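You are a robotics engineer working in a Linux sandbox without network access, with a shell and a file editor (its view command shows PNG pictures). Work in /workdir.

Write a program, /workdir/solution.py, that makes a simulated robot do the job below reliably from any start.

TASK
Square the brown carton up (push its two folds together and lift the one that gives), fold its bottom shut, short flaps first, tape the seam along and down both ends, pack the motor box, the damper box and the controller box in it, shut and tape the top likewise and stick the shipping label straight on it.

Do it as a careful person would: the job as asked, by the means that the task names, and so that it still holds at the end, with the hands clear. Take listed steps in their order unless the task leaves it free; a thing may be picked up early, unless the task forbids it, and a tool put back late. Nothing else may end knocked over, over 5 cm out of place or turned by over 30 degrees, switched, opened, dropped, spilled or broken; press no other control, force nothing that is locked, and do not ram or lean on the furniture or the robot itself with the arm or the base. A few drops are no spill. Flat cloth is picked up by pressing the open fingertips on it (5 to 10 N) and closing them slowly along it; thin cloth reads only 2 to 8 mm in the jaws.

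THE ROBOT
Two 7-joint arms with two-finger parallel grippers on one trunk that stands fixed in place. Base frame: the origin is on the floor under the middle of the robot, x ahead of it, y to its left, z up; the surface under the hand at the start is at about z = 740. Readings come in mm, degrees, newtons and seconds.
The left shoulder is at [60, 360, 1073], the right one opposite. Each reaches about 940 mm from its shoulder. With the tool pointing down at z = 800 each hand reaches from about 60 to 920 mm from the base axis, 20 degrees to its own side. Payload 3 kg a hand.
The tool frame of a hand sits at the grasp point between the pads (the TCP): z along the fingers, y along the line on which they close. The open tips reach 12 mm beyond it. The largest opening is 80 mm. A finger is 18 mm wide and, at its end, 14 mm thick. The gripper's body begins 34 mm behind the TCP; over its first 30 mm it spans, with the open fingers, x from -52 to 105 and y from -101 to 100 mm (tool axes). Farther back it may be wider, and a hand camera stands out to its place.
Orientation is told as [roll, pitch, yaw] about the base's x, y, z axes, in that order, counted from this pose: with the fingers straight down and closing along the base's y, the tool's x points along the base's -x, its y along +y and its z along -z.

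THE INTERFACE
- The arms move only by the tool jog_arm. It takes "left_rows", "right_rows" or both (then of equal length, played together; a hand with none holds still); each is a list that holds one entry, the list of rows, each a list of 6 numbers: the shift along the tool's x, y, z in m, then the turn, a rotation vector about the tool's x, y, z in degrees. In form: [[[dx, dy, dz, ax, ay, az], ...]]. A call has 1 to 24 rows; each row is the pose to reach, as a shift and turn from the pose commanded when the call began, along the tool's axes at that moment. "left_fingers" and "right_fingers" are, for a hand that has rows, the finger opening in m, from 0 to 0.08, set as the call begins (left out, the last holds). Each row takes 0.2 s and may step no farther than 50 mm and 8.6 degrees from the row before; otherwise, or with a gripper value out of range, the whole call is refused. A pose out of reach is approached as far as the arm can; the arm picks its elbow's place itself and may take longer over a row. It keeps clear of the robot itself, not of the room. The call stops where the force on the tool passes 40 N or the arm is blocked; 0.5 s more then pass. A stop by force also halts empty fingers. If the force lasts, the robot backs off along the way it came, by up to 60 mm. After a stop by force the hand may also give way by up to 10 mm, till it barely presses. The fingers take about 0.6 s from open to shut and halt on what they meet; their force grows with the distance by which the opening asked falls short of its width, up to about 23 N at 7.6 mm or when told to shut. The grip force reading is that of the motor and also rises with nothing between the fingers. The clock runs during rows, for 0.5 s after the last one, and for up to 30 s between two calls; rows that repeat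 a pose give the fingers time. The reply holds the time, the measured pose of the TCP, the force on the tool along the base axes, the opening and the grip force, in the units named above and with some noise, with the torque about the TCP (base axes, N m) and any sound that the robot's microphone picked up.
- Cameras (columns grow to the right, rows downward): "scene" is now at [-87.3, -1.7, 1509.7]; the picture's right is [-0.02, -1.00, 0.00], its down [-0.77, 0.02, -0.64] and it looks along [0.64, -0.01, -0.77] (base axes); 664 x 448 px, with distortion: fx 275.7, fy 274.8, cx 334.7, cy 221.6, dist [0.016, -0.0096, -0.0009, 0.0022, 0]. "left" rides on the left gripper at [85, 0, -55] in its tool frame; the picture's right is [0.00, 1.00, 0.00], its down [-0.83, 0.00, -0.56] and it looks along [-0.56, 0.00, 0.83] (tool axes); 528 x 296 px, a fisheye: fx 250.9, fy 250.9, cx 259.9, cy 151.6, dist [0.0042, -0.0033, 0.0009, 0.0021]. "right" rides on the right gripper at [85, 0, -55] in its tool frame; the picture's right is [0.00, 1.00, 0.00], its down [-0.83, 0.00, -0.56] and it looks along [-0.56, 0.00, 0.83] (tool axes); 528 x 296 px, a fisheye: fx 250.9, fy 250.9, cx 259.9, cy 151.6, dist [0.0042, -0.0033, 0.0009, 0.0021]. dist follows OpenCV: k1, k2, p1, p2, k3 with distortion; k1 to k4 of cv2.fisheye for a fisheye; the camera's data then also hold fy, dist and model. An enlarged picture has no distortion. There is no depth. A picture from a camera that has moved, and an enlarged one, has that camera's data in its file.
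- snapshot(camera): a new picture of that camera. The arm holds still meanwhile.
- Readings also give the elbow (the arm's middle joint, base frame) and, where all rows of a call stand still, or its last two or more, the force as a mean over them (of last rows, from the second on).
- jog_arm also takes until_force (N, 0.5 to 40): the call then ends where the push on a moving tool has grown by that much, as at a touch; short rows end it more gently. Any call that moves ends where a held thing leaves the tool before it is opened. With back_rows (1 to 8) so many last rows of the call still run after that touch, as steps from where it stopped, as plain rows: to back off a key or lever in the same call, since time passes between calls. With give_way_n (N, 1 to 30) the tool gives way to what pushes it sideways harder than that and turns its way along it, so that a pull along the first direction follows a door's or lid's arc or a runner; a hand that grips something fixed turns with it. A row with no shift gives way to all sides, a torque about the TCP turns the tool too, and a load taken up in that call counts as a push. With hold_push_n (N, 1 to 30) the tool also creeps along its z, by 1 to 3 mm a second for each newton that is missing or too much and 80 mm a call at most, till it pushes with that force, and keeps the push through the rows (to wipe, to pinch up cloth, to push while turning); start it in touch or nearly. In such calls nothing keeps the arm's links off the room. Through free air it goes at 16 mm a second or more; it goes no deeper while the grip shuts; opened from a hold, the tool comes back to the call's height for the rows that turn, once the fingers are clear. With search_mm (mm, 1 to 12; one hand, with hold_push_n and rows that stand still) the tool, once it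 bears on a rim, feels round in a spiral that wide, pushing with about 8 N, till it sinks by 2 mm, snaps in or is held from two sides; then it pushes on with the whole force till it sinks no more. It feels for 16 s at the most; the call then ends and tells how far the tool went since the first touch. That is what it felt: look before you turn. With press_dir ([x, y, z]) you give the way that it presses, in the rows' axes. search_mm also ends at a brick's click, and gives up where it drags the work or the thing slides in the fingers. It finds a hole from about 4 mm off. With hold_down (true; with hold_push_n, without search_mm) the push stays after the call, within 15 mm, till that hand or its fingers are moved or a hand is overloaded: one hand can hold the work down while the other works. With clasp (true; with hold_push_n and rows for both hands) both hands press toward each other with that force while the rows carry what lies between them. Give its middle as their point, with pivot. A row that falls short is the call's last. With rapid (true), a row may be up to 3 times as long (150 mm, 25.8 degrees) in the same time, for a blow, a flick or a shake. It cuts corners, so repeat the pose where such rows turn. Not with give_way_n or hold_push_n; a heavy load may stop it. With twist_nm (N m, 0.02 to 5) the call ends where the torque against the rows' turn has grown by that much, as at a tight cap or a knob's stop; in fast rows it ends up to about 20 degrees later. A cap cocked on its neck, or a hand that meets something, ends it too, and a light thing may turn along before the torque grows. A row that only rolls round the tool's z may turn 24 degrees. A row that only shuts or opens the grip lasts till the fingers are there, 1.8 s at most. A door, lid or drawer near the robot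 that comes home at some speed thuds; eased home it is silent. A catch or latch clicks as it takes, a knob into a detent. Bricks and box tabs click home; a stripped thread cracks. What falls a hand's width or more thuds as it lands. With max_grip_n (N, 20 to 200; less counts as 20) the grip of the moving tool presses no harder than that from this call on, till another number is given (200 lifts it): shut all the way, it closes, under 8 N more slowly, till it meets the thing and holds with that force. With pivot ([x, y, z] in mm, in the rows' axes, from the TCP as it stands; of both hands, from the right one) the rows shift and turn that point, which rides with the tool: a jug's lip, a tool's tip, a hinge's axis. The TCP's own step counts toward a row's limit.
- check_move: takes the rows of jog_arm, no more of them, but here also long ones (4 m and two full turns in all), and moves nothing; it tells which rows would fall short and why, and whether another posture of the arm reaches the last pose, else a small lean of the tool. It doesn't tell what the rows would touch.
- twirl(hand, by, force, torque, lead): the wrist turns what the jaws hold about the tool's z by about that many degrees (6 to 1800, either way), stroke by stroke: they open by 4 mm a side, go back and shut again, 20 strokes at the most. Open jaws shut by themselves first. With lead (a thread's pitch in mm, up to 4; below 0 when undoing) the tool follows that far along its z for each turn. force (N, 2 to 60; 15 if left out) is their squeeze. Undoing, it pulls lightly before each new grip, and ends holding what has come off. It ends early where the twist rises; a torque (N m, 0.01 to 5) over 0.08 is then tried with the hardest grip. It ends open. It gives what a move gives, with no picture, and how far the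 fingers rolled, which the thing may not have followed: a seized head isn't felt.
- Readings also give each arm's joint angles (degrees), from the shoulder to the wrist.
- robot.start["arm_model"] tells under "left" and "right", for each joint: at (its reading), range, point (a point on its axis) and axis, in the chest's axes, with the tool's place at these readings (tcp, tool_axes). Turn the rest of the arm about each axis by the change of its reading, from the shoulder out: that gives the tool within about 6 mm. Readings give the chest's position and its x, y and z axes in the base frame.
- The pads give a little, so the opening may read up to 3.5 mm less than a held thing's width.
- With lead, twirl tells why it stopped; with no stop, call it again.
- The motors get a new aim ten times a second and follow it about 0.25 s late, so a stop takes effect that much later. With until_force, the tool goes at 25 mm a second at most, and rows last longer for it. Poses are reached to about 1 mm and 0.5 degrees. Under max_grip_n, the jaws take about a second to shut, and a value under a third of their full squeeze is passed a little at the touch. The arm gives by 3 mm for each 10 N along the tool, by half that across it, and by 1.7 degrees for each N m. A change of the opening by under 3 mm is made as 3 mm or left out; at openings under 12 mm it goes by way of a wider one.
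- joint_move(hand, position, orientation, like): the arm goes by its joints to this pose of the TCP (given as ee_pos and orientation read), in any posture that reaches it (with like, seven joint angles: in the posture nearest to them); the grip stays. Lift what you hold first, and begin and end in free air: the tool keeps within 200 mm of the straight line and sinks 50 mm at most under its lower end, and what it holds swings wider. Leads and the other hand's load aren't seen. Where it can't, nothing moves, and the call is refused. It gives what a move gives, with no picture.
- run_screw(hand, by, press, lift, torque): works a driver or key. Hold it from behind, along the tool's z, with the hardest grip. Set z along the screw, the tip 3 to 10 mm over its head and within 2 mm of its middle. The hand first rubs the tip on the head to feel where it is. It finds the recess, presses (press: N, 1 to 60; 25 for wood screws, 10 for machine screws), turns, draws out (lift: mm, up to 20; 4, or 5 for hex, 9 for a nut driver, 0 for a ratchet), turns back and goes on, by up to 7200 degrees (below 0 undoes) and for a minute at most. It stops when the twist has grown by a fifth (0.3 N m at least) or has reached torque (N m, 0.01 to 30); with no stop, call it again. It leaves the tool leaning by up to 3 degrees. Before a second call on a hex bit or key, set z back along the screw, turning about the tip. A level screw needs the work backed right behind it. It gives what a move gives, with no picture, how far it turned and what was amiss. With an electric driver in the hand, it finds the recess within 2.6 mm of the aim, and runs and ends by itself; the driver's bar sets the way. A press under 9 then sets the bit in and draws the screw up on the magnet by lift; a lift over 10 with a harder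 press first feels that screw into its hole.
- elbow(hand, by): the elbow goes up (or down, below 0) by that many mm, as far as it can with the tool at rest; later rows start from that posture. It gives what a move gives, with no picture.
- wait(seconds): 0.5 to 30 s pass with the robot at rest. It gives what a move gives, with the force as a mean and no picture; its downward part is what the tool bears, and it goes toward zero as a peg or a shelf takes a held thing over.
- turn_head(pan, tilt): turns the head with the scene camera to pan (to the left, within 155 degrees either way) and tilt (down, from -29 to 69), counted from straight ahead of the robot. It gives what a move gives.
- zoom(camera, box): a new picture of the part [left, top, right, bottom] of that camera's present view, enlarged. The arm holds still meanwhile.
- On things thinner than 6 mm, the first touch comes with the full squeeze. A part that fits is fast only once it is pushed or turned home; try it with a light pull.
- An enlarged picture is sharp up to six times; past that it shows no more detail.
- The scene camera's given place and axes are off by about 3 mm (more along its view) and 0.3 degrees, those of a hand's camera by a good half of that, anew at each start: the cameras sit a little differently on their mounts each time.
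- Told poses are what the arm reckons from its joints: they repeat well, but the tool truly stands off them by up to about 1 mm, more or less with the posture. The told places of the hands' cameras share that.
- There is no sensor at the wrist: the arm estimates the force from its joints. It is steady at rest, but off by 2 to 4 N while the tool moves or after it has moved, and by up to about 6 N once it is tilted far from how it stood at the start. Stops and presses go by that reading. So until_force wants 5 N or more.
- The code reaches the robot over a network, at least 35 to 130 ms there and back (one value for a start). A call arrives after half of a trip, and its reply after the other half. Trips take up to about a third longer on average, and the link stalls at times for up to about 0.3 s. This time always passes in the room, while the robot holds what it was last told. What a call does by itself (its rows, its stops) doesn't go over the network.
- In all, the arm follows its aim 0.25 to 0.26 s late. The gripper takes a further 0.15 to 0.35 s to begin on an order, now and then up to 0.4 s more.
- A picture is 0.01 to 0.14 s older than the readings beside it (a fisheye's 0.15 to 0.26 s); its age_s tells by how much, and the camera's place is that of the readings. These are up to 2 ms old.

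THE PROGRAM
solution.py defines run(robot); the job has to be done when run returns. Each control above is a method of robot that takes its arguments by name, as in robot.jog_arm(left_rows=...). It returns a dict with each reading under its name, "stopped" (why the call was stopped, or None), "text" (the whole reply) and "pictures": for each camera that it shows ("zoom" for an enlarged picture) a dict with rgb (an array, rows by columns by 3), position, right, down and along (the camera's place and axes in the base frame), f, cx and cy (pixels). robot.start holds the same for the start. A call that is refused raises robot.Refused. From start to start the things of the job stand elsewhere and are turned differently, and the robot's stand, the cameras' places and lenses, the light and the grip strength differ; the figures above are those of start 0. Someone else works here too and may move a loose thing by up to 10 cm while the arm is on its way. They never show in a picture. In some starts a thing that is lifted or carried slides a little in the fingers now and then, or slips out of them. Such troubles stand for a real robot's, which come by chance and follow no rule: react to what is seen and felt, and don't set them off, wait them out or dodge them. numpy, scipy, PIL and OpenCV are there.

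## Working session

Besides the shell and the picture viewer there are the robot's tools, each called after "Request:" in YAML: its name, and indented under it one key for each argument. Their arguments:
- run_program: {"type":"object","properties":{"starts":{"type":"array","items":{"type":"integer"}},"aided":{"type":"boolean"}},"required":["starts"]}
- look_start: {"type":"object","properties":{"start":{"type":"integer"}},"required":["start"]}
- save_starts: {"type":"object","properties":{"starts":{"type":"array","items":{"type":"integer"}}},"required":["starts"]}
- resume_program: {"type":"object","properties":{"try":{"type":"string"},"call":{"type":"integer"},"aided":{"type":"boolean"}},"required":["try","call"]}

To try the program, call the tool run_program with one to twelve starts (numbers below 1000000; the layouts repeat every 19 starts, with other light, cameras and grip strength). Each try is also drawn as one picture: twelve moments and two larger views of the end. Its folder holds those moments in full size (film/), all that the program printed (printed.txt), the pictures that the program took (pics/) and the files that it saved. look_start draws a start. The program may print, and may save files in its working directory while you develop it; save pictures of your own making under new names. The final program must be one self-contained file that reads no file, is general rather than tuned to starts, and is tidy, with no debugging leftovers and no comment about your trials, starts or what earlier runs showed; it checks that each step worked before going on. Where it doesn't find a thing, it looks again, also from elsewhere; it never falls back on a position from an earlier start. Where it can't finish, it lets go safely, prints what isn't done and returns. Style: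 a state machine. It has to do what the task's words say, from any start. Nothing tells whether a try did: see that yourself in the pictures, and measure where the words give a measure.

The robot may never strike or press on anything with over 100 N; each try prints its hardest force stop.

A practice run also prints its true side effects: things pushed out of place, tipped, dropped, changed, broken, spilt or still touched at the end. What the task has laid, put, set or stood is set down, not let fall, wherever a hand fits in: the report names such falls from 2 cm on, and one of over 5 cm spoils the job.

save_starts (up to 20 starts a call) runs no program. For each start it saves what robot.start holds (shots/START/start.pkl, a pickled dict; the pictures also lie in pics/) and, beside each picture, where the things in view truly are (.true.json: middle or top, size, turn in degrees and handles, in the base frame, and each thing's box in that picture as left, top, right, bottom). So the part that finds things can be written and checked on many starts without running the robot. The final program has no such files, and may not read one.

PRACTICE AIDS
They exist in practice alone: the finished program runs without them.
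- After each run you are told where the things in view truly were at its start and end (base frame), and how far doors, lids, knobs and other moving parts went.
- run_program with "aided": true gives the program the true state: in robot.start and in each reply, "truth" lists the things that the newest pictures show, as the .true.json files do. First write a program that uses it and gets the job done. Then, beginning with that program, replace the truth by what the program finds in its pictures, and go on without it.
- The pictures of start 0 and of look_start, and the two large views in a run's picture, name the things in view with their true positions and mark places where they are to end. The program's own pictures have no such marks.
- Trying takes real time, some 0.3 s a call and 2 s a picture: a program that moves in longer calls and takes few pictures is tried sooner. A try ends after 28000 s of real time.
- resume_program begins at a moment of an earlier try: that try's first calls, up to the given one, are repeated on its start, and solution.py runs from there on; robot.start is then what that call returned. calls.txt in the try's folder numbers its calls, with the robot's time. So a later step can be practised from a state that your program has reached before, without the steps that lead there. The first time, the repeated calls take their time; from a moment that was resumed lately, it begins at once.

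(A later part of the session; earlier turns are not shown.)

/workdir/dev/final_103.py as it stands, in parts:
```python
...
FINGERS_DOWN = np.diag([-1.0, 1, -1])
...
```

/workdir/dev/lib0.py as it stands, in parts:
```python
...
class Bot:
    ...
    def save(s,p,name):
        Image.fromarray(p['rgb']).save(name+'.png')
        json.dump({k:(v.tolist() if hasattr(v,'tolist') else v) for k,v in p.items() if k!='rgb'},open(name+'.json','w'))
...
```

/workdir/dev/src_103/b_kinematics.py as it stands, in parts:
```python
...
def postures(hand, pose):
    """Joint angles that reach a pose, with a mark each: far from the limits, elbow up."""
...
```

```bash
cd /workdir; cp dev/final_103.py solution.py; sed -n 1,75p src/h_job.py; sed -n 156,278p src/h_job.py; grep -c "" tmp/mc0.txt; grep "FAIL\|HIT\|Error" tmp/mc0.txt | cut -c1-150; grep -c "== start" tmp/d0.txt; grep "TROUBLE" tmp/d0.txt
```

```text
# ---------------------------------------------------------------- the job

STEPS = ["square the carton", "fold the bottom shut", "tape the bottom", "turn the carton upright",
         *[f"pack the {name}" for name in BOX_SIZES], "fold the top shut", "tape the top", "stick the label on"]
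TRIES = 12


class Job:
    """The state machine. Each state is a method that ends with a look at the work; what is seen picks the next."""

    def __init__(self, robot):
        self.robot = robot
        self.arms = Arms(robot)
        self.eyes = Eyes(robot, self.arms)
        self.bench = None
        self.carton = Carton(0, 0, -95, LYING, 2)
        self.outcome = None
        self.things, self.bumps, self.views = {}, [], []
        self.squaring_site = self.folding_site = self.taping_site = self.gun_home = None
        self.ways_back = {}
        self.tries, self.jammed, self.gun_away = 0, False, False
        self.done = set()

    def run(self, state):
        visits = Counter()
        while state and visits[state, len(self.done)] < TRIES:
            visits[state, len(self.done)] += 1
            self.tries = visits[state, len(self.done)]
            try:
                state()
                state = self.next_state()
            except Exception as trouble:
                print(f"{state.__name__}: {trouble}")
                if isinstance(trouble, Slip):
                    self.ways_back = {}
                self.let_go()
                state = self.next_state() if isinstance(trouble, Moved) else self.survey
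        self.let_go()
        missing = [step for step in STEPS if step not in self.done]
        print("Not done: " + ", ".join(missing) if missing else "All done.")

    def next_state(self):
        carton = self.carton
        if self.gun_away:
            return self.return_gun
        if "tape the top" in self.done:
            if "stick the label on" in self.done:
                return None
            return self.rub_label if see_label(self.views, carton) else self.lay_label
        if self.boxes_in(self.needed_room()):
            return self.clear_table
        if carton.stance == LYING:
            if abs(carton.shear - 90) < 14:
                self.done.add("square the carton")
                return self.stand_carton
            return self.square if self.can_square() else self.slide_carton
        if carton.stance == UPRIGHT:
            self.done.add("turn the carton upright")
            if self.loose_boxes():
                return self.spread_flaps if max(carton.left, carton.right) > -28 else self.pack
        elif "tape the bottom" in self.done:
            return self.roll_over
        if min(carton.near, carton.far) < 60:
            if self.jammed or max(carton.left, carton.right) > 7:
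                return self.spread_flaps if self.stands_at(self.taping_site) else self.turn_for_long_flaps
            if min(carton.left, carton.right) < -22:
                return self.raise_flaps
            return self.fold_short_flaps if self.stands_at(self.folding_site) else self.turn_for_short_flaps
        if min(carton.left, carton.right) < 32:
            return self.fold_long_flaps if self.stands_at(self.taping_site) else self.turn_for_long_flaps
        self.done.add("fold the top shut" if carton.stance == UPRIGHT else "fold the bottom shut")
        return self.tape

            if axes[2, 2] > -0.7:
                self.arms.shift(hand, -50 * axes[:, 2], step=15)
            self.rise(hand)

    def let_go(self):
        """Put back what is held, open the hands and take them to rest. A hindered hand tries again after the other."""
        for last_try, hand in product((False, True), ("right", "left")):
            for step in (self.put_back, self.withdraw, self.arms.rest):
                try:
                    step(hand)
                except (Trouble, self.robot.Refused) as trouble:
                    print(f"letting go: {trouble}")
                    if last_try or isinstance(trouble, Slip):
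                        self.ways_back.pop(hand, None)
                    if not last_try:
                        break

    # ------------------------------------------------------------ looking

    def view(self, hand, point, distance, azimuths, pulls=(0, 60, 120)):
        """Bring a hand's camera over a point, as near to the first of some sides as suits the arm."""
        def pose(azimuth, pull, sink):
            inward = heading(bearing(SHOULDER[hand] - point))
            return viewing_pose(point + pull * inward, distance - sink, azimuth)

        (azimuth, pull, sink), _ = choose(
            list(product(azimuths, pulls, (0, 60))), lambda option: Plan([(hand, pose(*option))]), [self.bench],
            lambda option: 0.25 * abs(option[0] - azimuths[0]) + 0.2 * (option[1] + option[2]))
        self.arms.travel(hand, [pose(azimuth + SIDE[hand] * more, pull, sink) for more in (0, 15, 30)])

    def overviews(self):
        """Views of the table: the scene camera's and, as long as more are wanted, the hands'."""
        self.arms.rest(*HANDS)
        yield self.eyes.overview()
        for hand, ahead, across in (("left", 200, 180), ("right", 250, 600), ("right", 200, 300)):
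            point = np.array([self.bench.front + ahead, self.bench.left - across, TABLE])
            self.view(hand, point, 520, [SIDE[hand] * side for side in (100, 130, 160)])
            picture = self.eyes.close_up(hand, point, 420)
            self.arms.rest(hand)
            yield picture

    def look_round(self):
        """Find the carton and the loose things, wherever they are. What has stayed put is known better already."""
        wanted = [CARTON, GUN, LABEL] + self.loose_boxes()
        for picture in self.overviews():
            self.bench = self.bench or see_bench(picture)
            for name in list(wanted):
                try:
                    if name == CARTON:
                        self.carton, self.outcome = spot_carton(picture, self.bench, self.shapes()), None
                    else:
                        seen = spot(name, picture, self.bench)
                        if name not in self.things or seen.offset(self.things[name]) > 15:
                            self.things[name] = seen
                    wanted.remove(name)
                except Lost:
                    pass
            if not wanted:
                break
        if self.carton.stance == UPRIGHT:
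            wanted += self.boxes_in(self.carton.spread(grid(range(-80, 81, 20), (-40, 0, 40), (10,))))
        self.things = {name: thing for name, thing in self.things.items() if name not in wanted}
        if CARTON in wanted or wanted and self.taping_site is None:
            raise Lost("not to be found: " + ", ".join(wanted))

    def found(self, name):
        if name not in self.things:
            raise Lost(f"the {name} is not to be found")
        return self.things[name]

    def shapes(self):
        """What the carton may be like: as the work in hand is to leave it, or as it was last seen."""
        shapes = [self.outcome, self.carton] if self.outcome else [self.carton]
        if self.carton.stance == LYING:
            shapes += [replace(self.carton, shear=shear) for shear in (2, 25, 45, 65, 88) if shear != self.carton.shear]
        return shapes

    def look_at_carton(self):
        """Measure the carton with both hand cameras."""
        outline = self.shapes()[0].blocks()[0]
        middle = outline.at(up=outline.height / 2)
        for hand in self.innermost_first(middle):
            self.view(hand, middle, 440, [SIDE[hand] * side for side in (100, 115, 130, 145, 85)])
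        self.views = [self.eyes.close_up(hand, middle, 240) for hand in HANDS]
        self.carton, self.outcome = see_carton(self.views, self.shapes()), None

    def look_down_at(self, hand, name, pose):
        """Measure a thing from above the pose that is to take it."""
        hover = shifted(pose, 150 * Z)
        self.approach(hand, hover, pose)
        self.arms.move(hand, hover, grip=80)
        expected = self.things[name]
        picture = self.eyes.close_up(hand, expected.at(up=40), 190 if name == GUN else 110)
        self.things[name] = seen = see(name, picture, expected)
        if seen.offset(expected) > 20 or abs(seen.yaw - expected.yaw) > 15:
            raise Moved(f"the {name} has moved")
        return seen

    # ------------------------------------------------------------ boxes

    def reach_for(self, name, hand, pose, opening):
        """Go the last of the way to a box warily. A place where the hand is stopped is avoided from then on."""
        try:
            self.arms.move(hand, pose, step=8, mode=WARY)
        except Trouble:
            self.bumps.append(bump(self.arms.aim[hand], opening, self.obstacles(name) + [self.carton]))
            raise

    def take_box(self, hand, name, box, hold):
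        self.things[name] = box
        box = self.look_down_at(hand, name, box_grip(box, *hold))
        grip = box_grip(box, *hold)
        self.arms.move(hand, shifted(grip, 40 * Z), grip=jaw_opening(box))
        self.reach_for(name, hand, grip, jaw_opening(box))
        if not -11 < self.arms.grip(hand, 0) - box.width < 7:
            raise Trouble(f"the {name} is not in the hand")
        return grip

    def release_box(self, hand, box):
        self.arms.grip(hand, box.width + 13)
        self.arms.shift(hand, 20 * Z, step=8)
        self.bumps = []

125
203 1 cmr cdr SL SQ ST RO Pm Pd HEM HEM HEM HEM HEM FAIL pack 26s
247 1 cmr ccr SL SQ ST RO Pm cdr Pd !c nc HEM HEM HEM FAIL pack 50s
291 1 cmr SL SQ ST RO !m cmr Pm Pd HEM HEM HEM HEM HEM FAIL pack 131s
302 1 SL SQ ST cmr RO !m HEM HEM HEM HEM FAIL pack 82s
315 1 cmr cdr cmr !d cdr cdr HEM FAIL clear_table 54s
60
   TROUBLE lay_label Trouble('the hand cannot get at the label')
   TROUBLE lay_label Trouble('the hand cannot get at the label')
```

```bash
cd /workdir; grep -h "left the tool\|not in the hand\|has moved" runs/0[6-9]*/printed.txt runs/1*/printed.txt | sed 's/stopped in row [0-9]*//' | cut -c1-110 | sort | uniq -c | sort -rn | head -20; python dev/proof.py 103 115 118 120 121 122
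```

```text
      7 tape:  (right hand): the held thing left the tool; the commanded pose is now the measured one
      7 pack:  (right hand): the held thing left the tool; the commanded pose is now the measured one
      7 lay_label: the shipping label has moved
      6 pack: the motor box has moved
      5 return_gun: the tape gun has moved
      3 pack: the damper box is not in the hand
      3 clear_table: the motor box is not in the hand
      3 clear_table: the damper box is not in the hand
      3 clear_table:  (right hand): the held thing left the tool; the commanded pose is now the measured one
      1 return_gun:  (right hand): the held thing left the tool; the commanded pose is now the measured one
      1 pack: the controller box is not in the hand
      1 pack: the controller box has moved
      1 letting go:  (right hand): the held thing left the tool; the commanded pose is now the measured one
      1 clear_table:  (left hand): the held thing left the tool; the commanded pose is now the measured one
```

View /workdir/tmp/proof.png

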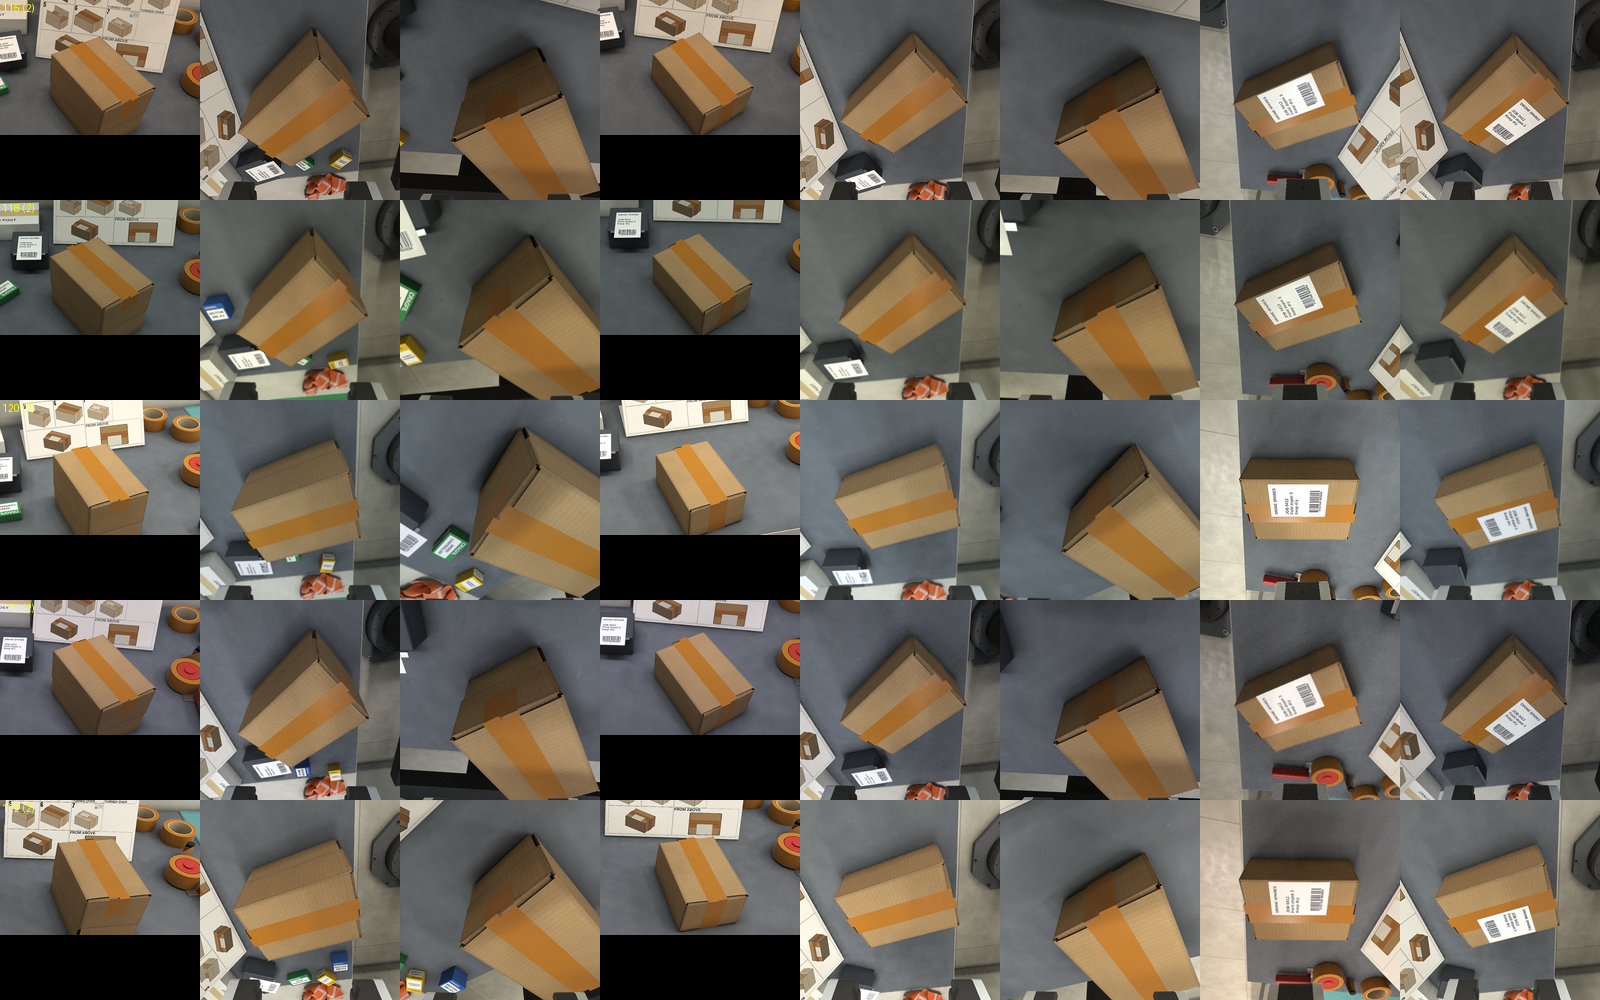

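```bash
cd /workdir; python dev/proof.py 103 124 126 127 128; sed -n 1,60p runs/103_start115/calls.txt | awk '{printf "%s:%s:%s ", $1,$2,$4}'; sed -n 388,414p src/h_job.py; sed -n '/def sliding_pose/,/^def /p;/def pressing_pose/,/^def /p' src/d_poses.py
```

```text
1:2.6:joint_move 2:5.3:joint_move 3:5.3:zoom 4:11.2:joint_move 5:13.7:joint_move 6:13.8:zoom 7:13.9:zoom 8:17.6:joint_move 9:19.4:joint_move 10:19.5:zoom 11:48.7:joint_move 12:49.9:jog_arm 13:50.0:zoom 14:51.5:jog_arm 15:54.4:jog_arm 16:56.2:jog_arm 17:57.8:jog_arm 18:59.8:jog_arm 19:62.3:joint_move 20:62.4:zoom 21:67.3:joint_move 22:70.1:joint_move 23:70.1:zoom 24:70.2:zoom 25:79.6:joint_move 26:82.5:joint_move 27:84.4:jog_arm 28:84.5:zoom 29:85.9:jog_arm 30:88.1:jog_arm 31:89.7:jog_arm 32:95.2:jog_arm 33:100.0:jog_arm 34:101.4:jog_arm 35:103.2:jog_arm 36:104.3:jog_arm 37:106.4:jog_arm 38:112.3:joint_move 39:113.5:jog_arm 40:113.6:zoom 41:115.2:jog_arm 42:117.4:jog_arm 43:119.2:jog_arm 44:121.6:jog_arm 45:123.0:jog_arm 46:124.3:jog_arm 47:125.5:jog_arm 48:127.5:jog_arm 49:130.0:joint_move 50:133.4:joint_move 51:133.5:zoom 52:133.6:zoom 53:138.6:joint_move 54:141.2:joint_move 55:143.2:jog_arm 56:144.8:jog_arm 57:145.9:jog_arm 58:147.5:jog_arm 59:149.5:jog_arm 60:152.9:joint_move         if not self.boxes_in(room):
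            self.look_at_carton()

    def slide_carton(self):
        """Bring the flat carton to where both hands can get at its folds; one hand only if the other cannot reach."""
        arms, carton, site, things = self.arms, self.carton, self.squaring_site, self.obstacles()
        way = [carton.toward(site, share) for share in (0, 0.33, 0.67, 1)]
        holds = {"left": choose_pressing("left", way, things, [(-75, -25), (-40, -40), (-60, -90), (0, -90)]),
                 "right": choose_pressing("right", way, things, [(215, -25), (185, 25)])}
        if min(rating for _, rating in holds.values()) < 8:
            way = [carton.moved(share * (site.at(SHORT / 2) - carton.at(SHORT / 2))) for share in (0, 0.4, 0.8)]
            holds = {"right": choose_pressing("right", way, things, [(75, -25), (120, -25)])}
            arms.rest("left")

        def pressing(*keys):
            return {hand: [pressing_pose(place, *hold, up) for place, up in keys] for hand, (hold, _) in holds.items()}

        for hand in self.innermost_first(carton.at(SHORT / 2)):
            if hand in holds:
                self.approach(hand, *pressing((carton, 0))[hand])
        arms.glide(**pressing((carton, 80), (carton, 12)), grip=0)
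        arms.glide(**pressing((carton, -5)), step=4)
        self.outcome = way[-1]
        arms.glide(**pressing(*[(place, -5) for place in way[1:]]), step=7, swing=2)
        arms.glide(**pressing((way[-1], 15)), step=6)
        self.rise(*holds)
        self.look_at_carton()
def pressing_pose(carton, spot, camera, up=0):
    """Shut fingertips on the flat carton, to slide it."""
    return placed(carton.at(*spot, 10.5 + spot[0] / 60 + up), pitched(heading(carton.yaw + camera)), (0, 0, 12))


def raking_pose(box, lean, aside, twist, gap=0, back=0):
```

View /workdir/tmp/proof.png

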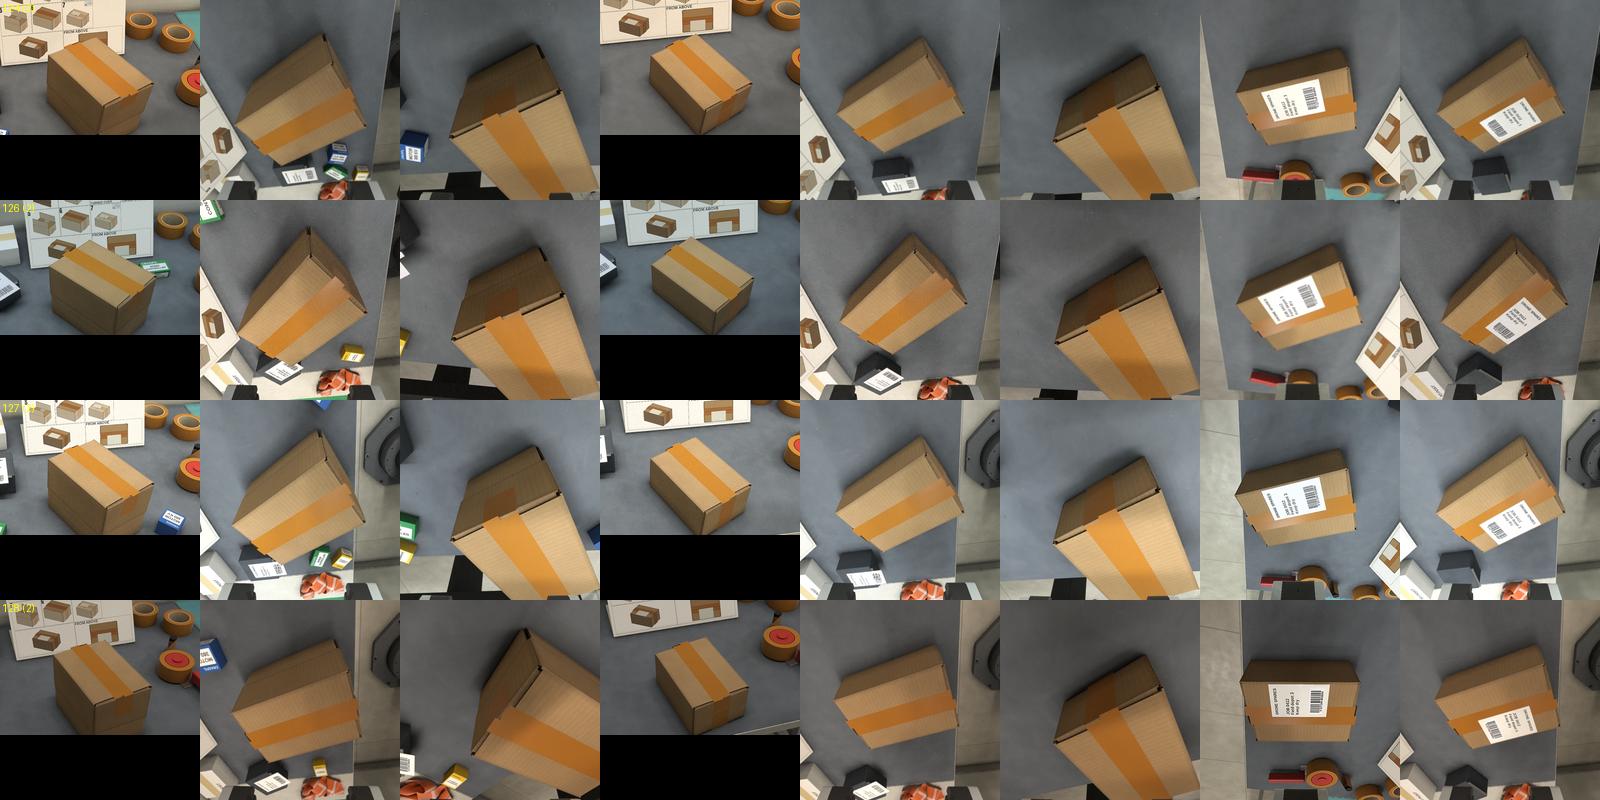

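```bash
cd /workdir; sed -n 53,75p runs/103_start115/calls.txt | awk '{printf "%s:%s:%s ", $1,$2,$4}'; ls runs/103_start115/pics/*.png | head -24 | xargs -n1 basename | tr '\n' ' '; python - <<'E'
from PIL import Image, ImageDraw
import glob
fs=sorted(glob.glob('runs/103_start115/pics/*_zoom.png'))[4:16]
W=400
im=Image.new('RGB',(W*4,330*3))
for i,f in enumerate(fs):
    a=Image.open(f); a.thumbnail((W,330)); im.paste(a,((i%4)*W,(i//4)*330)); ImageDraw.Draw(im).text(((i%4)*W+3,(i//4)*330+3),f.split('/')[-1],fill='yellow')
im.save('tmp/v.png')
E
```

```text
53:138.6:joint_move 54:141.2:joint_move 55:143.2:jog_arm 56:144.8:jog_arm 57:145.9:jog_arm 58:147.5:jog_arm 59:149.5:jog_arm 60:152.9:joint_move 61:155.3:jog_arm 62:157.4:jog_arm 63:161.2:joint_move 64:161.3:zoom 65:166.6:joint_move 66:169.4:joint_move 67:169.6:zoom 68:169.7:zoom 69:174.8:joint_move 70:177.4:joint_move 71:179.5:jog_arm 72:181.1:jog_arm 73:184.1:jog_arm 74:185.5:jog_arm 75:188.2:jog_arm 000_left.png 000_right.png 000_scene.png 004_zoom.png 008_zoom.png 009_zoom.png 013_zoom.png 017_zoom.png 026_zoom.png 030_zoom.png 031_zoom.png 036_zoom.png 052_zoom.png 066_zoom.png 067_zoom.png 082_zoom.png 086_zoom.png 087_zoom.png 099_zoom.png 100_zoom.png 124_zoom.png 125_zoom.png 141_zoom.png 142_zoom.png 
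```

View /workdir/tmp/v.png

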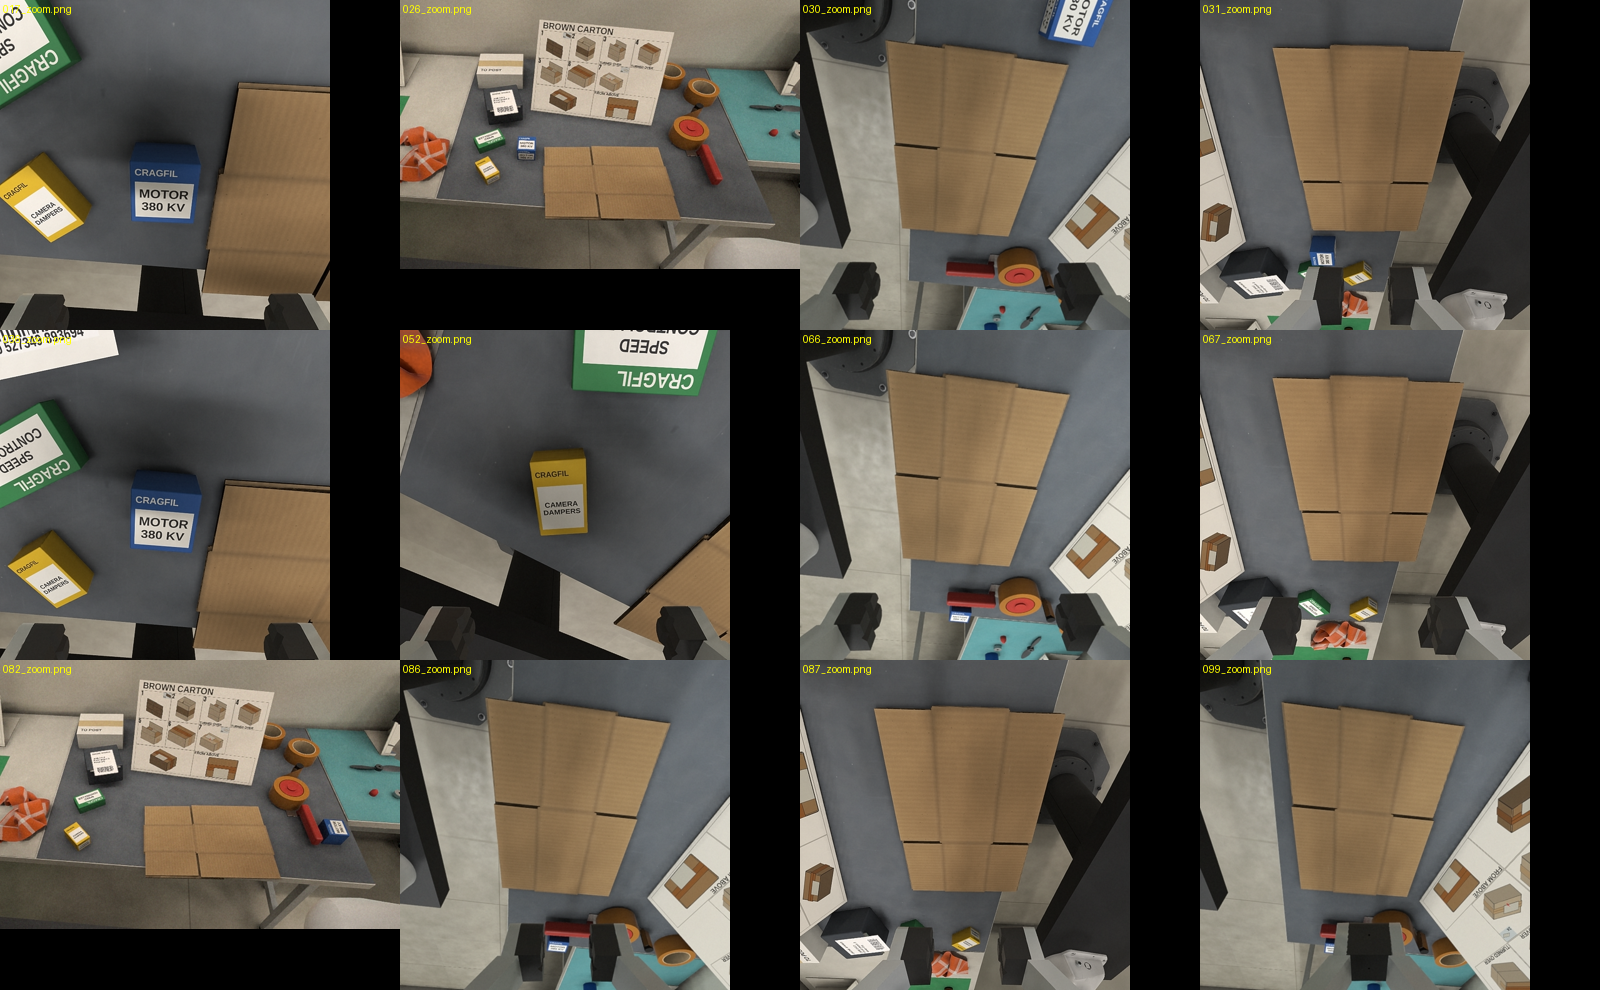

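```bash
cd /workdir; f=$(ls -t runs/*/moves.txt | head -40); for x in $f; do grep -q "slide_carton" $x && echo $x; done | head -12; x=$(for x in $f; do grep -q "slide_carton" $x && echo $x; done | head -1); grep "slide_carton" $x | cut -c1-260 | head -8; cat dev/patch.py | head -70
```

```text
runs/095_start86/moves.txt
runs/095_start83/moves.txt
runs/095_start80/moves.txt
runs/095_start77/moves.txt
runs/095_start89/moves.txt
runs/095_start88/moves.txt
runs/095_start82/moves.txt
runs/095_start90/moves.txt
runs/095_start79/moves.txt
runs/095_start94/moves.txt
runs/095_start84/moves.txt
runs/086_start64/moves.txt
== slide_carton 43
44 116.2 joi slide_carton:1604 approach:1343 | r [686,-407,1012] F[0,0,1] w58 q[-38,21,38,105,-15,60,-100]
45 120.4 joi slide_carton:1604 approach:1343 | l [569,-169,1012] F[0,0,1] w80 q[46,37,0,73,0,70,-148]
46 122.6 jog slide_carton:1605 | l [569,-169,773] F[0,1,0] w0 q[46,56,1,77,-1,47,-148] | r [686,-406,777] F[2,-1,0] w0 q[-29,43,25,107,-30,36,-91]
49 124.4 jog slide_carton:1606 | l [569,-169,761] F[-2,5,9] w0 q[45,58,1,76,-1,46,-148] | r [685,-407,765] F[-2,-2,10] w0 q[-28,45,24,106,-30,35,-90]
52 130.0 jog slide_carton:1608 | l [437,-82,761] F[8,-2,8] w0 q[50,36,0,119,0,24,-145] | r [552,-322,765] F[2,-10,9] w0 q[-24,30,23,135,-35,20,-75]
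53 132.0 jog slide_carton:1608 | l [396,-55,760] F[7,-1,7] w0 q[50,32,0,129,-1,19,-143] | r [511,-295,765] F[3,-9,12] w0 q[-20,27,22,141,-37,16,-69]
56 133.6 jog slide_carton:1609 | l [393,-54,776] F[0,0,1] w0 q[50,29,1,129,-1,22,-143] | r [508,-292,780] F[0,0,-1] w0 q[-23,24,25,143,-34,18,-72]
# ---- development aid (not part of the final program)
import json, pickle, traceback, time, sys
from PIL import Image
np.set_printoptions(suppress=True, precision=1, legacy='1.25')
class Spy:
    def __init__(s, robot):
        s.robot=robot; s.Refused=robot.Refused; s.n=RESUME[0] if RESUME else 0; s.truth={}; s.log=open('moves.txt','w'); s.peak=0
        s.start=dict(robot.start)
        if RESUME:
            if 'left_ee_pos' not in s.start: s.start=dict(s.wait(seconds=0.5))
            s.start['pictures']={c:s.snapshot(camera=c)['pictures'][c] for c in('scene','left','right')}
        s.take(s.start)
    def take(s,r):
        for t in r.get('truth',[]): s.truth[t['name']]=dict(t,n=s.n)
    def __getattr__(s,name):
        def call(**k):
            s.n+=1
            fr=[f for f in traceback.extract_stack() if f.name in Job.__dict__ and f.name!='run' or f.name=='<module>'][-9:]; fr=[fr[0]]+[f for f in fr if f.name!='<module>']; where=' '.join(f'{f.name}:{f.lineno}' for f in fr[1:][:1]+fr[2:][-1:])
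            try: r=getattr(s.robot,name)(**k)
            except s.Refused as e:
                s.log.write(f'{s.n} {name} {where} REFUSED {e}\n'); s.log.flush(); raise
            s.take(r)
            for p in r.get('pictures',{}).values(): p['truth']=r.get('truth'); p['n']=s.n; p['camera_name']=k.get('camera')
            if 'left_ee_pos' in r:
                hs=[h for h in HANDS if h+'_rows' in k or k.get('hand')==h]
                ex=[l for l in r['text'].split('\n') if l and not l.startswith(('clock','left_','right_','chest','head','left joints','right joints','stops so far'))]
                s.log.write(f"{s.n} {r['clock']} {name[:3]} {where} "+' '.join(f"| {h[0]} {np.round(r[h+'_ee_pos']).astype(int).tolist()} F{np.round(r[h+'_wrist_force']).astype(int).tolist()} w{r[h+'_grip_width']:.0f} q{np.round(r[h+'_joint angles']).astype(int).tolist()}".replace(', ',',') for h in hs)+(' !! '+' / '.join(ex) if ex else '')+'\n'); s.log.flush()
                if name!='elbow' and any('reach' in l for l in ex): print('   reach',s.n,where,ex[0][:170])
            return r
        return call
def true_carton(T,guess):
    c=T['brown carton']; w=T['brown carton back wall']; now=lambda k,d: T[k]['now'] if k in T and T[k]['n']>=c['n']-2 else d
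    f=np.array(c['centre']); b=np.array(w['centre']); shear=180-w['now']
    if c['tilt']<45: return Carton(f[0],f[1],c['yaw'],LYING,shear)
    m=(f+b)/2; st=UPRIGHT if m[2]<820 else ON_END if m[2]<861 else BOTTOM_UP
    ref=guess.yaw if guess and guess.stance!=LYING else -20
    if st==ON_END: yaw=ref+wrap(c['yaw']-90-ref,180); m=m-37*heading(yaw)
    else: yaw=ref+wrap(c['yaw']-ref,180)
    if st==ON_END: return Carton(m[0],m[1],yaw,st,90,90,90,90,90)
    end='top' if st==UPRIGHT else 'bottom'; g=guess if guess and guess.stance==st else Carton(0,0,0,st)
    near,far=('right','left') if st==UPRIGHT else('left','right')
    return Carton(m[0],m[1],yaw,st,shear if st==BOTTOM_UP else 180-shear,now(f'brown carton back {end} flap',g.left),now(f'brown carton front {end} flap',g.right),now(f'brown carton {near} {end} flap',g.near),now(f'brown carton {far} {end} flap',g.far))
def true_thing(T,name,guess=None):
    if name==GUN: t=T['red tape gun']; return Gun(*t['centre'][:2],t['yaw'])
    if name==LABEL: t=T['shipping label']; return Label(*t['centre'][:2],t['yaw']+270,t['centre'][2]-TABLE)
    t=T[name]; yaw=t['yaw']+(90 if name=='damper box' else 0)
    if guess: yaw=guess.yaw+wrap(yaw-guess.yaw,90 if name=='motor box' else 180)
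    return Block(*t['centre'][:2],yaw,*BOX_SIZES[name])
def true_bench(T):
    o=np.array(T['landing cloth']['centre'][:2])-[495,389] if 'landing cloth' in T else np.array([50,-50]); o=np.round(o/50)*50
    t=T.get('carton leaflet') or print('   no leaflet') or dict(centre=[o[0]+835,o[1]-120],yaw=-90)
    return Bench(335+o[0],330+o[1],Block(*t['centre'][:2],t['yaw']+90,193,420,265))
def brief(t):
    return type(t).__name__[0]+'('+' '.join(f'{v:.1f}' if isinstance(v,float) else str(v) for v in t.__dict__.values())+')' if isinstance(t,Thing) else str(t)
def keep(kind,pics,args,true):
    name=f"case_{pics[-1]['n']:03d}_{kind}.pkl"
    pickle.dump(dict(kind=kind,pics=[{k:(cv2.imencode('.png',v)[1] if k=='rgb' else v) for k,v in p.items()} for p in pics],args=repr(args),true=repr(true)),open(name,'wb'))
def instrument(spy):
    G=globals(); init=View.__init__
    def keeping(s,picture,*a,**k): init(s,picture,*a,**k); s.picture=dict(picture,table_tint=s.table_tint,position=s.origin)
    View.__init__=keeping
    def wrapit(fn,true_of=lambda a:None):
        real=G.get(fn)
        if not real: return
        def f(*a):
            isv=lambda x: isinstance(x,View) or isinstance(x,list) and x and isinstance(x[0],View)
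            pics=[v.picture for x in a if isv(x) for v in (x if isinstance(x,list) else [x])]; rest=tuple(x for x in a if not isv(x))
            try: true=true_of(a) if spy.truth else None
            except KeyError as e: true=None
            keep(fn+('_'+a[0][:3] if isinstance(a[0],str) else ''),pics,rest,true)
```

```bash
cd /workdir; cat > solution.py <<'E'
def run(robot):
    print(robot.start['text'][:1100])
E
python - <<'E'
import sys; sys.path.insert(0,'dev')
E
sed -n '/^def choose_pressing/,/^def /p' src/f_plans.py; sed -n '/^class Plan/,/^def choose_/p' src/f_plans.py | head -80
```

```text
def choose_pressing(hand, way, things, spots):
    """Where on the flat carton a hand best presses to slide it, and how it is turned; and a rating."""
    def plan(option):
        return Plan([(hand, pressing_pose(carton, *option)) for carton in way], opening=0, margin=20)

    return choose(list(product(spots, range(0, 360, 30))), plan, things, lambda option: 5 * spots.index(option[0]))


def choose_tipping(carton, site, things):
class Plan:
    """The telling poses of a piece of work, and the shapes that the carton takes in it."""
    moves: list
    shapes: list = field(default_factory=list)
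    opening: float = 80
    margin: float = 25

    def points(self):
        return np.vstack([hand_points(pose, self.opening) for _, pose in self.moves]
                         + [shape.points() for shape in self.shapes])

    def rating(self, things, to_beat=-np.inf):
        """Above 0 the work can be done; at 40 the joints are at ease and the margin is kept."""
        rating = 40 * min(1, clearance(self.points(), things) / self.margin)
        for hand, pose in self.moves:
            if rating <= to_beat:
                break
            joints, marks = postures(hand, pose)
            if not len(marks):
                return -100
            wrist_room = clearance(wrist_points(hand, pose, joints[marks.argmax()]), things) - WRIST_RADIUS
            rating = min(rating, marks.max(), wrist_room)
        return rating


def choose(options, plan_of, things, cost=lambda option: 0):
    """The option whose rating less its cost is highest, and that rating."""
    best, best_rating, best_score = None, -np.inf, -np.inf
    for option in sorted(options, key=cost):
        if 40 - cost(option) <= best_score:
            break
        rating = plan_of(option).rating(things, best_score + cost(option))
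        if rating - cost(option) > best_score:
            best, best_rating, best_score = option, rating, rating - cost(option)
    return best, best_rating


def squaring_plan(carton):
    square = replace(carton, shear=85)
    moves = ([("right", raising_pose(carton, shear, push)) for shear, push in ((2, -14), (45, 0), (135, 0))]
             + [("left", backing_pose(carton, shear, 10)) for shear in (2, 90)]
             + [("left", lifting_pose(square, back)) for back in (0, 50)])
    return Plan(moves, [replace(carton, shear=shear) for shear in (2, 90, 115, 138)])


def folding_plan(site):
    cartons = replace(site, stance=BOTTOM_UP), replace(site, stance=UPRIGHT)
    moves = [(hand, short_flap_pose(carton, hand, *key))
             for carton in cartons for hand in HANDS for key in ((0, 100, 15, 20), (100, 52, 25))]
    return Plan(moves + [("left", pinching_pose(carton, 50)) for carton in cartons], list(cartons))


def rolled_site(site, stance):
    return replace(site, stance=stance, yaw=min(site.yaw, 8))


def packing_carton(site):
    return replace(rolled_site(site, UPRIGHT), left=-40, right=-40)


def working_plan(site):
    """Taping, turning over and packing, which all happen at one place."""
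    first, second = replace(site, stance=BOTTOM_UP), replace(site, stance=UPRIGHT)
    on_end, opened = rolled_site(site, ON_END), replace(rolled_site(site, UPRIGHT), left=-80, right=-80)
    moves = []
    for carton in (second, first):
        moves += [("right", taping_pose(carton, *key)) for key in
                  ((-160, -20, 45), (-130, -48, 70), (-120, 8, 50), (150, 35), (135, -50))]
        moves += [("left", pose) for pose in
                  (seam_holding_pose(carton, 0), side_holding_pose(carton, 0), pinching_pose(carton, 50))]
    for hand in HANDS:
        moves += [(hand, clasping_pose(carton, hand, roll, *key)) for key in ((0, 10), (20, 50))
                  for carton, roll in ((first, 0), (rolled_site(site, BOTTOM_UP), 90), (on_end, 0), (on_end, 90))]
        moves += [(hand, long_flap_pose(first, hand, 86)), (hand, long_flap_pose(opened, hand, -62)),
                  (hand, spreading_pose(opened, hand, 80, 55))]
    moves += [("left", pinching_pose(replace(first, yaw=-45), 50))]
    return Plan(moves, [opened, on_end] + [replace(first, yaw=yaw) for yaw in (site.yaw, -10, -35, -60)])


def choose_sites(carton, bench, things):
```

Request:
resume_program:
  try: "103_start115"
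  call: 57

```text
start 115: the program ran to its end; ended at 146 s after 0 calls; force stops 1, the hardest at 40 N; side effects: ship carton back is still touched; ship carton left is still touched; picture: runs/109_start115/film.png
truly, at the start (base frame, mm): brown carton middle [431.0, -106.0, 742.0], turned -86.0 degrees; motor box middle [466.0, 61.0, 765.0], turned -87.0 degrees; brown carton inside top [387.0, -109.0, 818.0], turned -86.0 degrees; damper box middle [433.0, 173.0, 757.0], turned -52.0 degrees; controller box middle [552.0, 187.0, 755.0], turned 121.0 degrees; shipping label middle [674.0, 153.0, 815.0], turned -73.0 degrees; brown carton back top flap middle [529.0, -250.0, 751.0], turned to 0.0 degrees (shut 90.0, open 0.0); brown carton back wall middle [440.0, -256.0, 751.0], turned to 178.0 degrees (shut 90.0, open 0.0); label feeder middle [699.0, 161.0, 777.0], turned -73.0 degrees; brown carton back bottom flap middle [352.0, -261.0, 751.0], turned to 0.0 degrees (shut 90.0, open 0.0); brown carton front top flap middle [520.0, -101.0, 742.0], turned to 0.0 degrees (shut 90.0, open 0.0); brown carton left top flap middle [514.0, -66.0, 748.0], turned to 0.0 degrees (shut 90.0, open 0.0); brown carton left wall middle [429.0, -71.0, 748.0], turned to 2.0 degrees (shut 90.0, open 0.0); brown carton front bottom flap middle [343.0, -111.0, 742.0], turned to 0.0 degrees (shut 90.0, open 0.0); landing cloth middle [495.0, 389.0, 760.0], its own corners [[521.0, 489.0, 741.0], [556.0, 410.0, 756.0], [526.0, 338.0, 782.0], [378.0, 426.0, 741.0]], 23% lying open; brown carton left bottom flap middle [344.0, -76.0, 748.0], turned to 0.0 degrees (shut 90.0, open 0.0)
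truly, at the end (base frame, mm): brown carton middle [436.0, -106.0, 742.0], turned -87.0 degrees; motor box middle [485.0, -549.0, 765.0], turned 0.0 degrees; damper box middle [409.0, 200.0, 757.0], turned -45.0 degrees; controller box middle [552.0, 187.0, 755.0], turned 121.0 degrees; shipping label middle [674.0, 153.0, 815.0], turned -73.0 degrees; brown carton back wall middle [444.0, -255.0, 751.0], turned to 178.0 degrees (shut 90.0, open 0.0); brown carton left wall middle [434.0, -71.0, 748.0], turned to 2.0 degrees (shut 90.0, open 0.0); brown carton back top flap middle [533.0, -250.0, 751.0], turned to 0.0 degrees (shut 90.0, open 0.0); brown carton left bottom flap middle [349.0, -75.0, 748.0], turned to 0.0 degrees (shut 90.0, open 0.0); brown carton front bottom flap middle [347.0, -111.0, 742.0], turned to 0.1 degrees (shut 90.0, open 0.0); brown carton left top flap middle [519.0, -66.0, 748.0], turned to -0.0 degrees (shut 90.0, open 0.0); brown carton back bottom flap middle [356.0, -260.0, 751.0], turned to 0.0 degrees (shut 90.0, open 0.0); brown carton front top flap middle [525.0, -101.0, 742.0], turned to 0.2 degrees (shut 90.0, open 0.0); red tape gun middle [592.0, -467.0, 769.0], turned 3.0 degrees; carton leaflet middle [793.0, -153.0, 873.0], turned -96.0 degrees; label feeder middle [699.0, 161.0, 777.0], turned -73.0 degrees
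truly, parts that move: brown carton back top flap turns from 90 (shut) to 0 (open) degrees: 0 at the start, 0 to 0 on the way, 0 at the end; brown carton back wall turns from 90 (shut) to 0 (open) degrees: 178 at the start, 178 to 178 on the way, 178 at the end; brown carton back bottom flap turns from 90 (shut) to 0 (open) degrees: 0 at the start, 0 to 0 on the way, 0 at the end; brown carton front top flap turns from 90 (shut) to 0 (open) degrees: 0 at the start, 0 to 0.2 on the way, 0.2 at the end; brown carton left top flap turns from 90 (shut) to 0 (open) degrees: 0 at the start, 0 to 0 on the way, -0 at the end; brown carton left wall turns from 90 (shut) to 0 (open) degrees: 2 at the start, 2 to 2 on the way, 2 at the end; brown carton front bottom flap turns from 90 (shut) to 0 (open) degrees: 0 at the start, 0 to 0.1 on the way, 0.1 at the end; brown carton left bottom flap turns from 90 (shut) to 0 (open) degrees: 0 at the start, 0 to 0 on the way, 0 at the end
clock: 145.9
left_ee_pos: [405.3, -28.7, 761.3]
left_orientation: [0.2, 0.2, 123.5]
left_wrist_force: [-2.1, 1.9, 2.7]
left_moment: [0.09, -0.06, -0.07]
left_grip_width: 0.0
left_grasp_force: 16.7
left_joint angles: [4.0, 40.2, 39.0, 127.2, -52.7, 30.3, -152.2]
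left_elbow: [309.0, 290.9, 1273.0]
right_ee_pos: [478.4, -284.6, 765.4]
right_orientation: [-0.1, 0.0, -176.4]
right_wrist_force: [1.5, -0.8, 3.2]
right_moment: [0.11, 0.1, 0.14]
right_grip_width: 9.4
right_grasp_force: 0.0
right_joint angles: [11.6, 21.3, -0.9, 149.1, 2.3, 9.6, -175.1]
right_elbow: [248.0, -323.0, 1336.9]
left joints allow a turn about the tool's z of: [60.0, -350.0]
right joints allow a turn about the tool's z of: [340.0, -80.0]
chest position: [0.0, -0.0, 1073.0]
chest axes: [[1.0, 0.0, 0.0], [0.0, 1.0, 0.0001], [0.0, -0.0001, 1.0]]
head pan, tilt: [4.9, 51.0]
stops so far: 1, the hardest at 40 N
stopped in row 3 (right hand): the force on the tool passed its limit at 40 N (the readings are from after the stop); the commanded pose is now the measured one
```

```bash
cd /workdir; cp dev/final_103.py solution.py; cat src/b_kinematics.py; python - <<'E'
import sys; sys.path.insert(0,'.')
from solution import *
np.set_printoptions(suppress=True,precision=1,linewidth=150)
R=Rotation.from_euler('xyz',[0,0,-176.4],degrees=True).as_matrix()@FINGERS_DOWN
for p in ([474,-285,765],[474,-285,1012],[530,-285,765]):
    j,m=postures('right',(np.array(p,float),R))
    o=np.argsort(-m)[:4]
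    print(p); print(np.c_[j[o],m[o]])
E
```

```text
# ---------------------------------------------------------------- kinematics

SHOULDER = {"left": np.array([60.0, 360, 1073]), "right": np.array([60.0, -360, 1073])}
GOOD_RANGE = np.array([[-120, 120], [-99, 99], [-140, 140], [25, 174], [-164, 164], [-10, 179],
                       [-209, 119]])
UPPER_ARM, FOREARM, WRIST = np.array([[82.5, 0, 316], [-82.5, 0, 384], [-88, 0, 207]])
WRIST_RADIUS = 52


def about(axis, angles):
    return Rotation.from_rotvec(np.outer(angles, axis)).as_matrix()


def postures(hand, pose):
    """Joint angles that reach a pose, with a mark each: far from the limits, elbow up."""
    mirror = np.diag([1, -SIDE[hand], 1])
    q7 = np.radians(np.arange(-208, 119, 2.0))
    flange = mirror @ pose[1] @ mirror @ about(Z, -q7)
    span = mirror @ (SHOULDER[hand] - pose[0]) + flange @ WRIST
    upper, fore = np.linalg.norm(UPPER_ARM), np.linalg.norm(FOREARM)
    bend = ((span ** 2).sum(1) - upper ** 2 - fore ** 2) / (2 * upper * fore)
    q4 = np.arccos(np.clip(bend, -1, 1)) + np.arccos(316 / upper) + np.arccos(384 / fore)
    in_forearm = -about(Y, -q4) @ UPPER_ARM - FOREARM
    in_flange = np.einsum("nji,nj->ni", flange, span)
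    rise = in_forearm[:, 2] / np.hypot(in_flange[:, 0], in_flange[:, 2])
    reached = (np.abs(bend) < 1) & (np.abs(rise) < 1)
    joints, marks = [], []
    for branch in (1, -1):
        q6 = np.arctan2(-in_flange[:, 0], in_flange[:, 2]) + branch * np.arccos(np.clip(rise, -1, 1))
        tipped = np.einsum("nij,nj->ni", about(Y, q6), in_flange)
        q5 = np.arctan2(in_forearm[:, 1], in_forearm[:, 0]) - np.arctan2(tipped[:, 1], tipped[:, 0])
        arm = flange @ about(Y, -q6) @ about(Z, -q5) @ about(Y, -q4)
        line = span / np.linalg.norm(span, axis=1, keepdims=True)
        elbow = arm @ UPPER_ARM
        swivel = np.degrees(np.arctan2((elbow * np.cross(Z, line)).sum(1),
                                       elbow[:, 2] - (elbow * line).sum(1) * line[:, 2]))
        for sign in (1, -1):
            q = np.degrees(np.column_stack([
                np.arctan2(sign * arm[:, 1, 2], sign * arm[:, 0, 2]),
                sign * np.arccos(np.clip(arm[:, 2, 2], -1, 1)),
                np.arctan2(sign * arm[:, 2, 1], -sign * arm[:, 2, 0]), q4, q5, q6, q7]))
            q[:, 4:6] = wrap(q[:, 4:6])
            margin = np.minimum(q - GOOD_RANGE[:, 0], GOOD_RANGE[:, 1] - q).min(1)
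            mark = np.minimum(margin, 45) - 0.006 * (swivel - 10) ** 2 - 0.03 * np.abs(q[:, 2])
            joints.append(q[reached])
            marks.append(mark[reached])
    return np.vstack(joints), np.concatenate(marks)


def best_posture(hand, pose):
    joints, marks = postures(hand, pose)
    if not len(marks):
        raise Trouble(f"the {hand} arm cannot reach there")
    return joints[marks.argmax()]


def wrist_points(hand, pose, joints):
    """The axis of the wrist's housing, which stands out on the arm's inner side."""
    flange = pose[1] @ turn(Z, SIDE[hand] * joints[6])
    return pose[0] - (WRIST + SIDE[hand] * grid((0,), (0, 45, 90), (0,))) @ flange.T
[474, -285, 765]
[[ -43.9   32.1   42.8  144.1  -63.5   23.8 -128.    27.7]
 [ -40.1   30.2   39.4  144.6  -60.2   21.6 -130.    27.7]
 [ -36.6   28.8   36.3  145.   -57.    19.8 -132.    27.6]
 [ -47.9   34.5   46.5  143.7  -67.    26.5 -126.    27.5]]
[474, -285, 1012]
[[  21.3  -17.8  -11.   146.9   -4.3   50.7 -170.    26.5]
 [  27.7  -18.3  -17.3  146.8   -6.9   50.9 -168.    26.5]
 [  33.8  -19.   -23.3  146.8   -9.5   51.2 -166.    26.5]
 [  14.7  -17.5   -4.4  146.9   -1.7   50.6 -172.    26.5]]
[530, -285, 765]
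[[ -44.6   39.1   45.6  134.5  -61.6   30.8 -132.    36.3]
 [ -41.1   36.9   42.3  135.   -58.1   28.4 -134.    35.9]
 [ -48.3   41.9   49.2  134.   -65.4   33.8 -130.    35.8]
 [ -52.4   45.6   53.2  133.5  -69.7   37.6 -128.    34.8]]
```

```bash
cd /workdir; for x in $(grep -l "left the tool" runs/*/moves.txt); do echo $x; grep -v "held \|^==" $x | grep -B2 "left the tool" | sed 's/ q\[[^]]*\]//g; s/(right hand): the held thing left the tool.*//; s/ F\[[^]]*\]//g' | cut -c1-130 | head -7; done 2>/dev/null | head -90
```

```text
runs/074_start5/moves.txt
runs/081_start39/moves.txt
runs/081_start41/moves.txt
runs/082_start40/moves.txt
runs/083_start57/moves.txt
runs/083_start67/moves.txt
runs/083_start70/moves.txt
runs/083_start74/moves.txt
runs/086_start65/moves.txt
runs/086_start70/moves.txt
runs/095_start77/moves.txt
runs/095_start84/moves.txt
runs/095_start86/moves.txt
runs/099_start77/moves.txt
```

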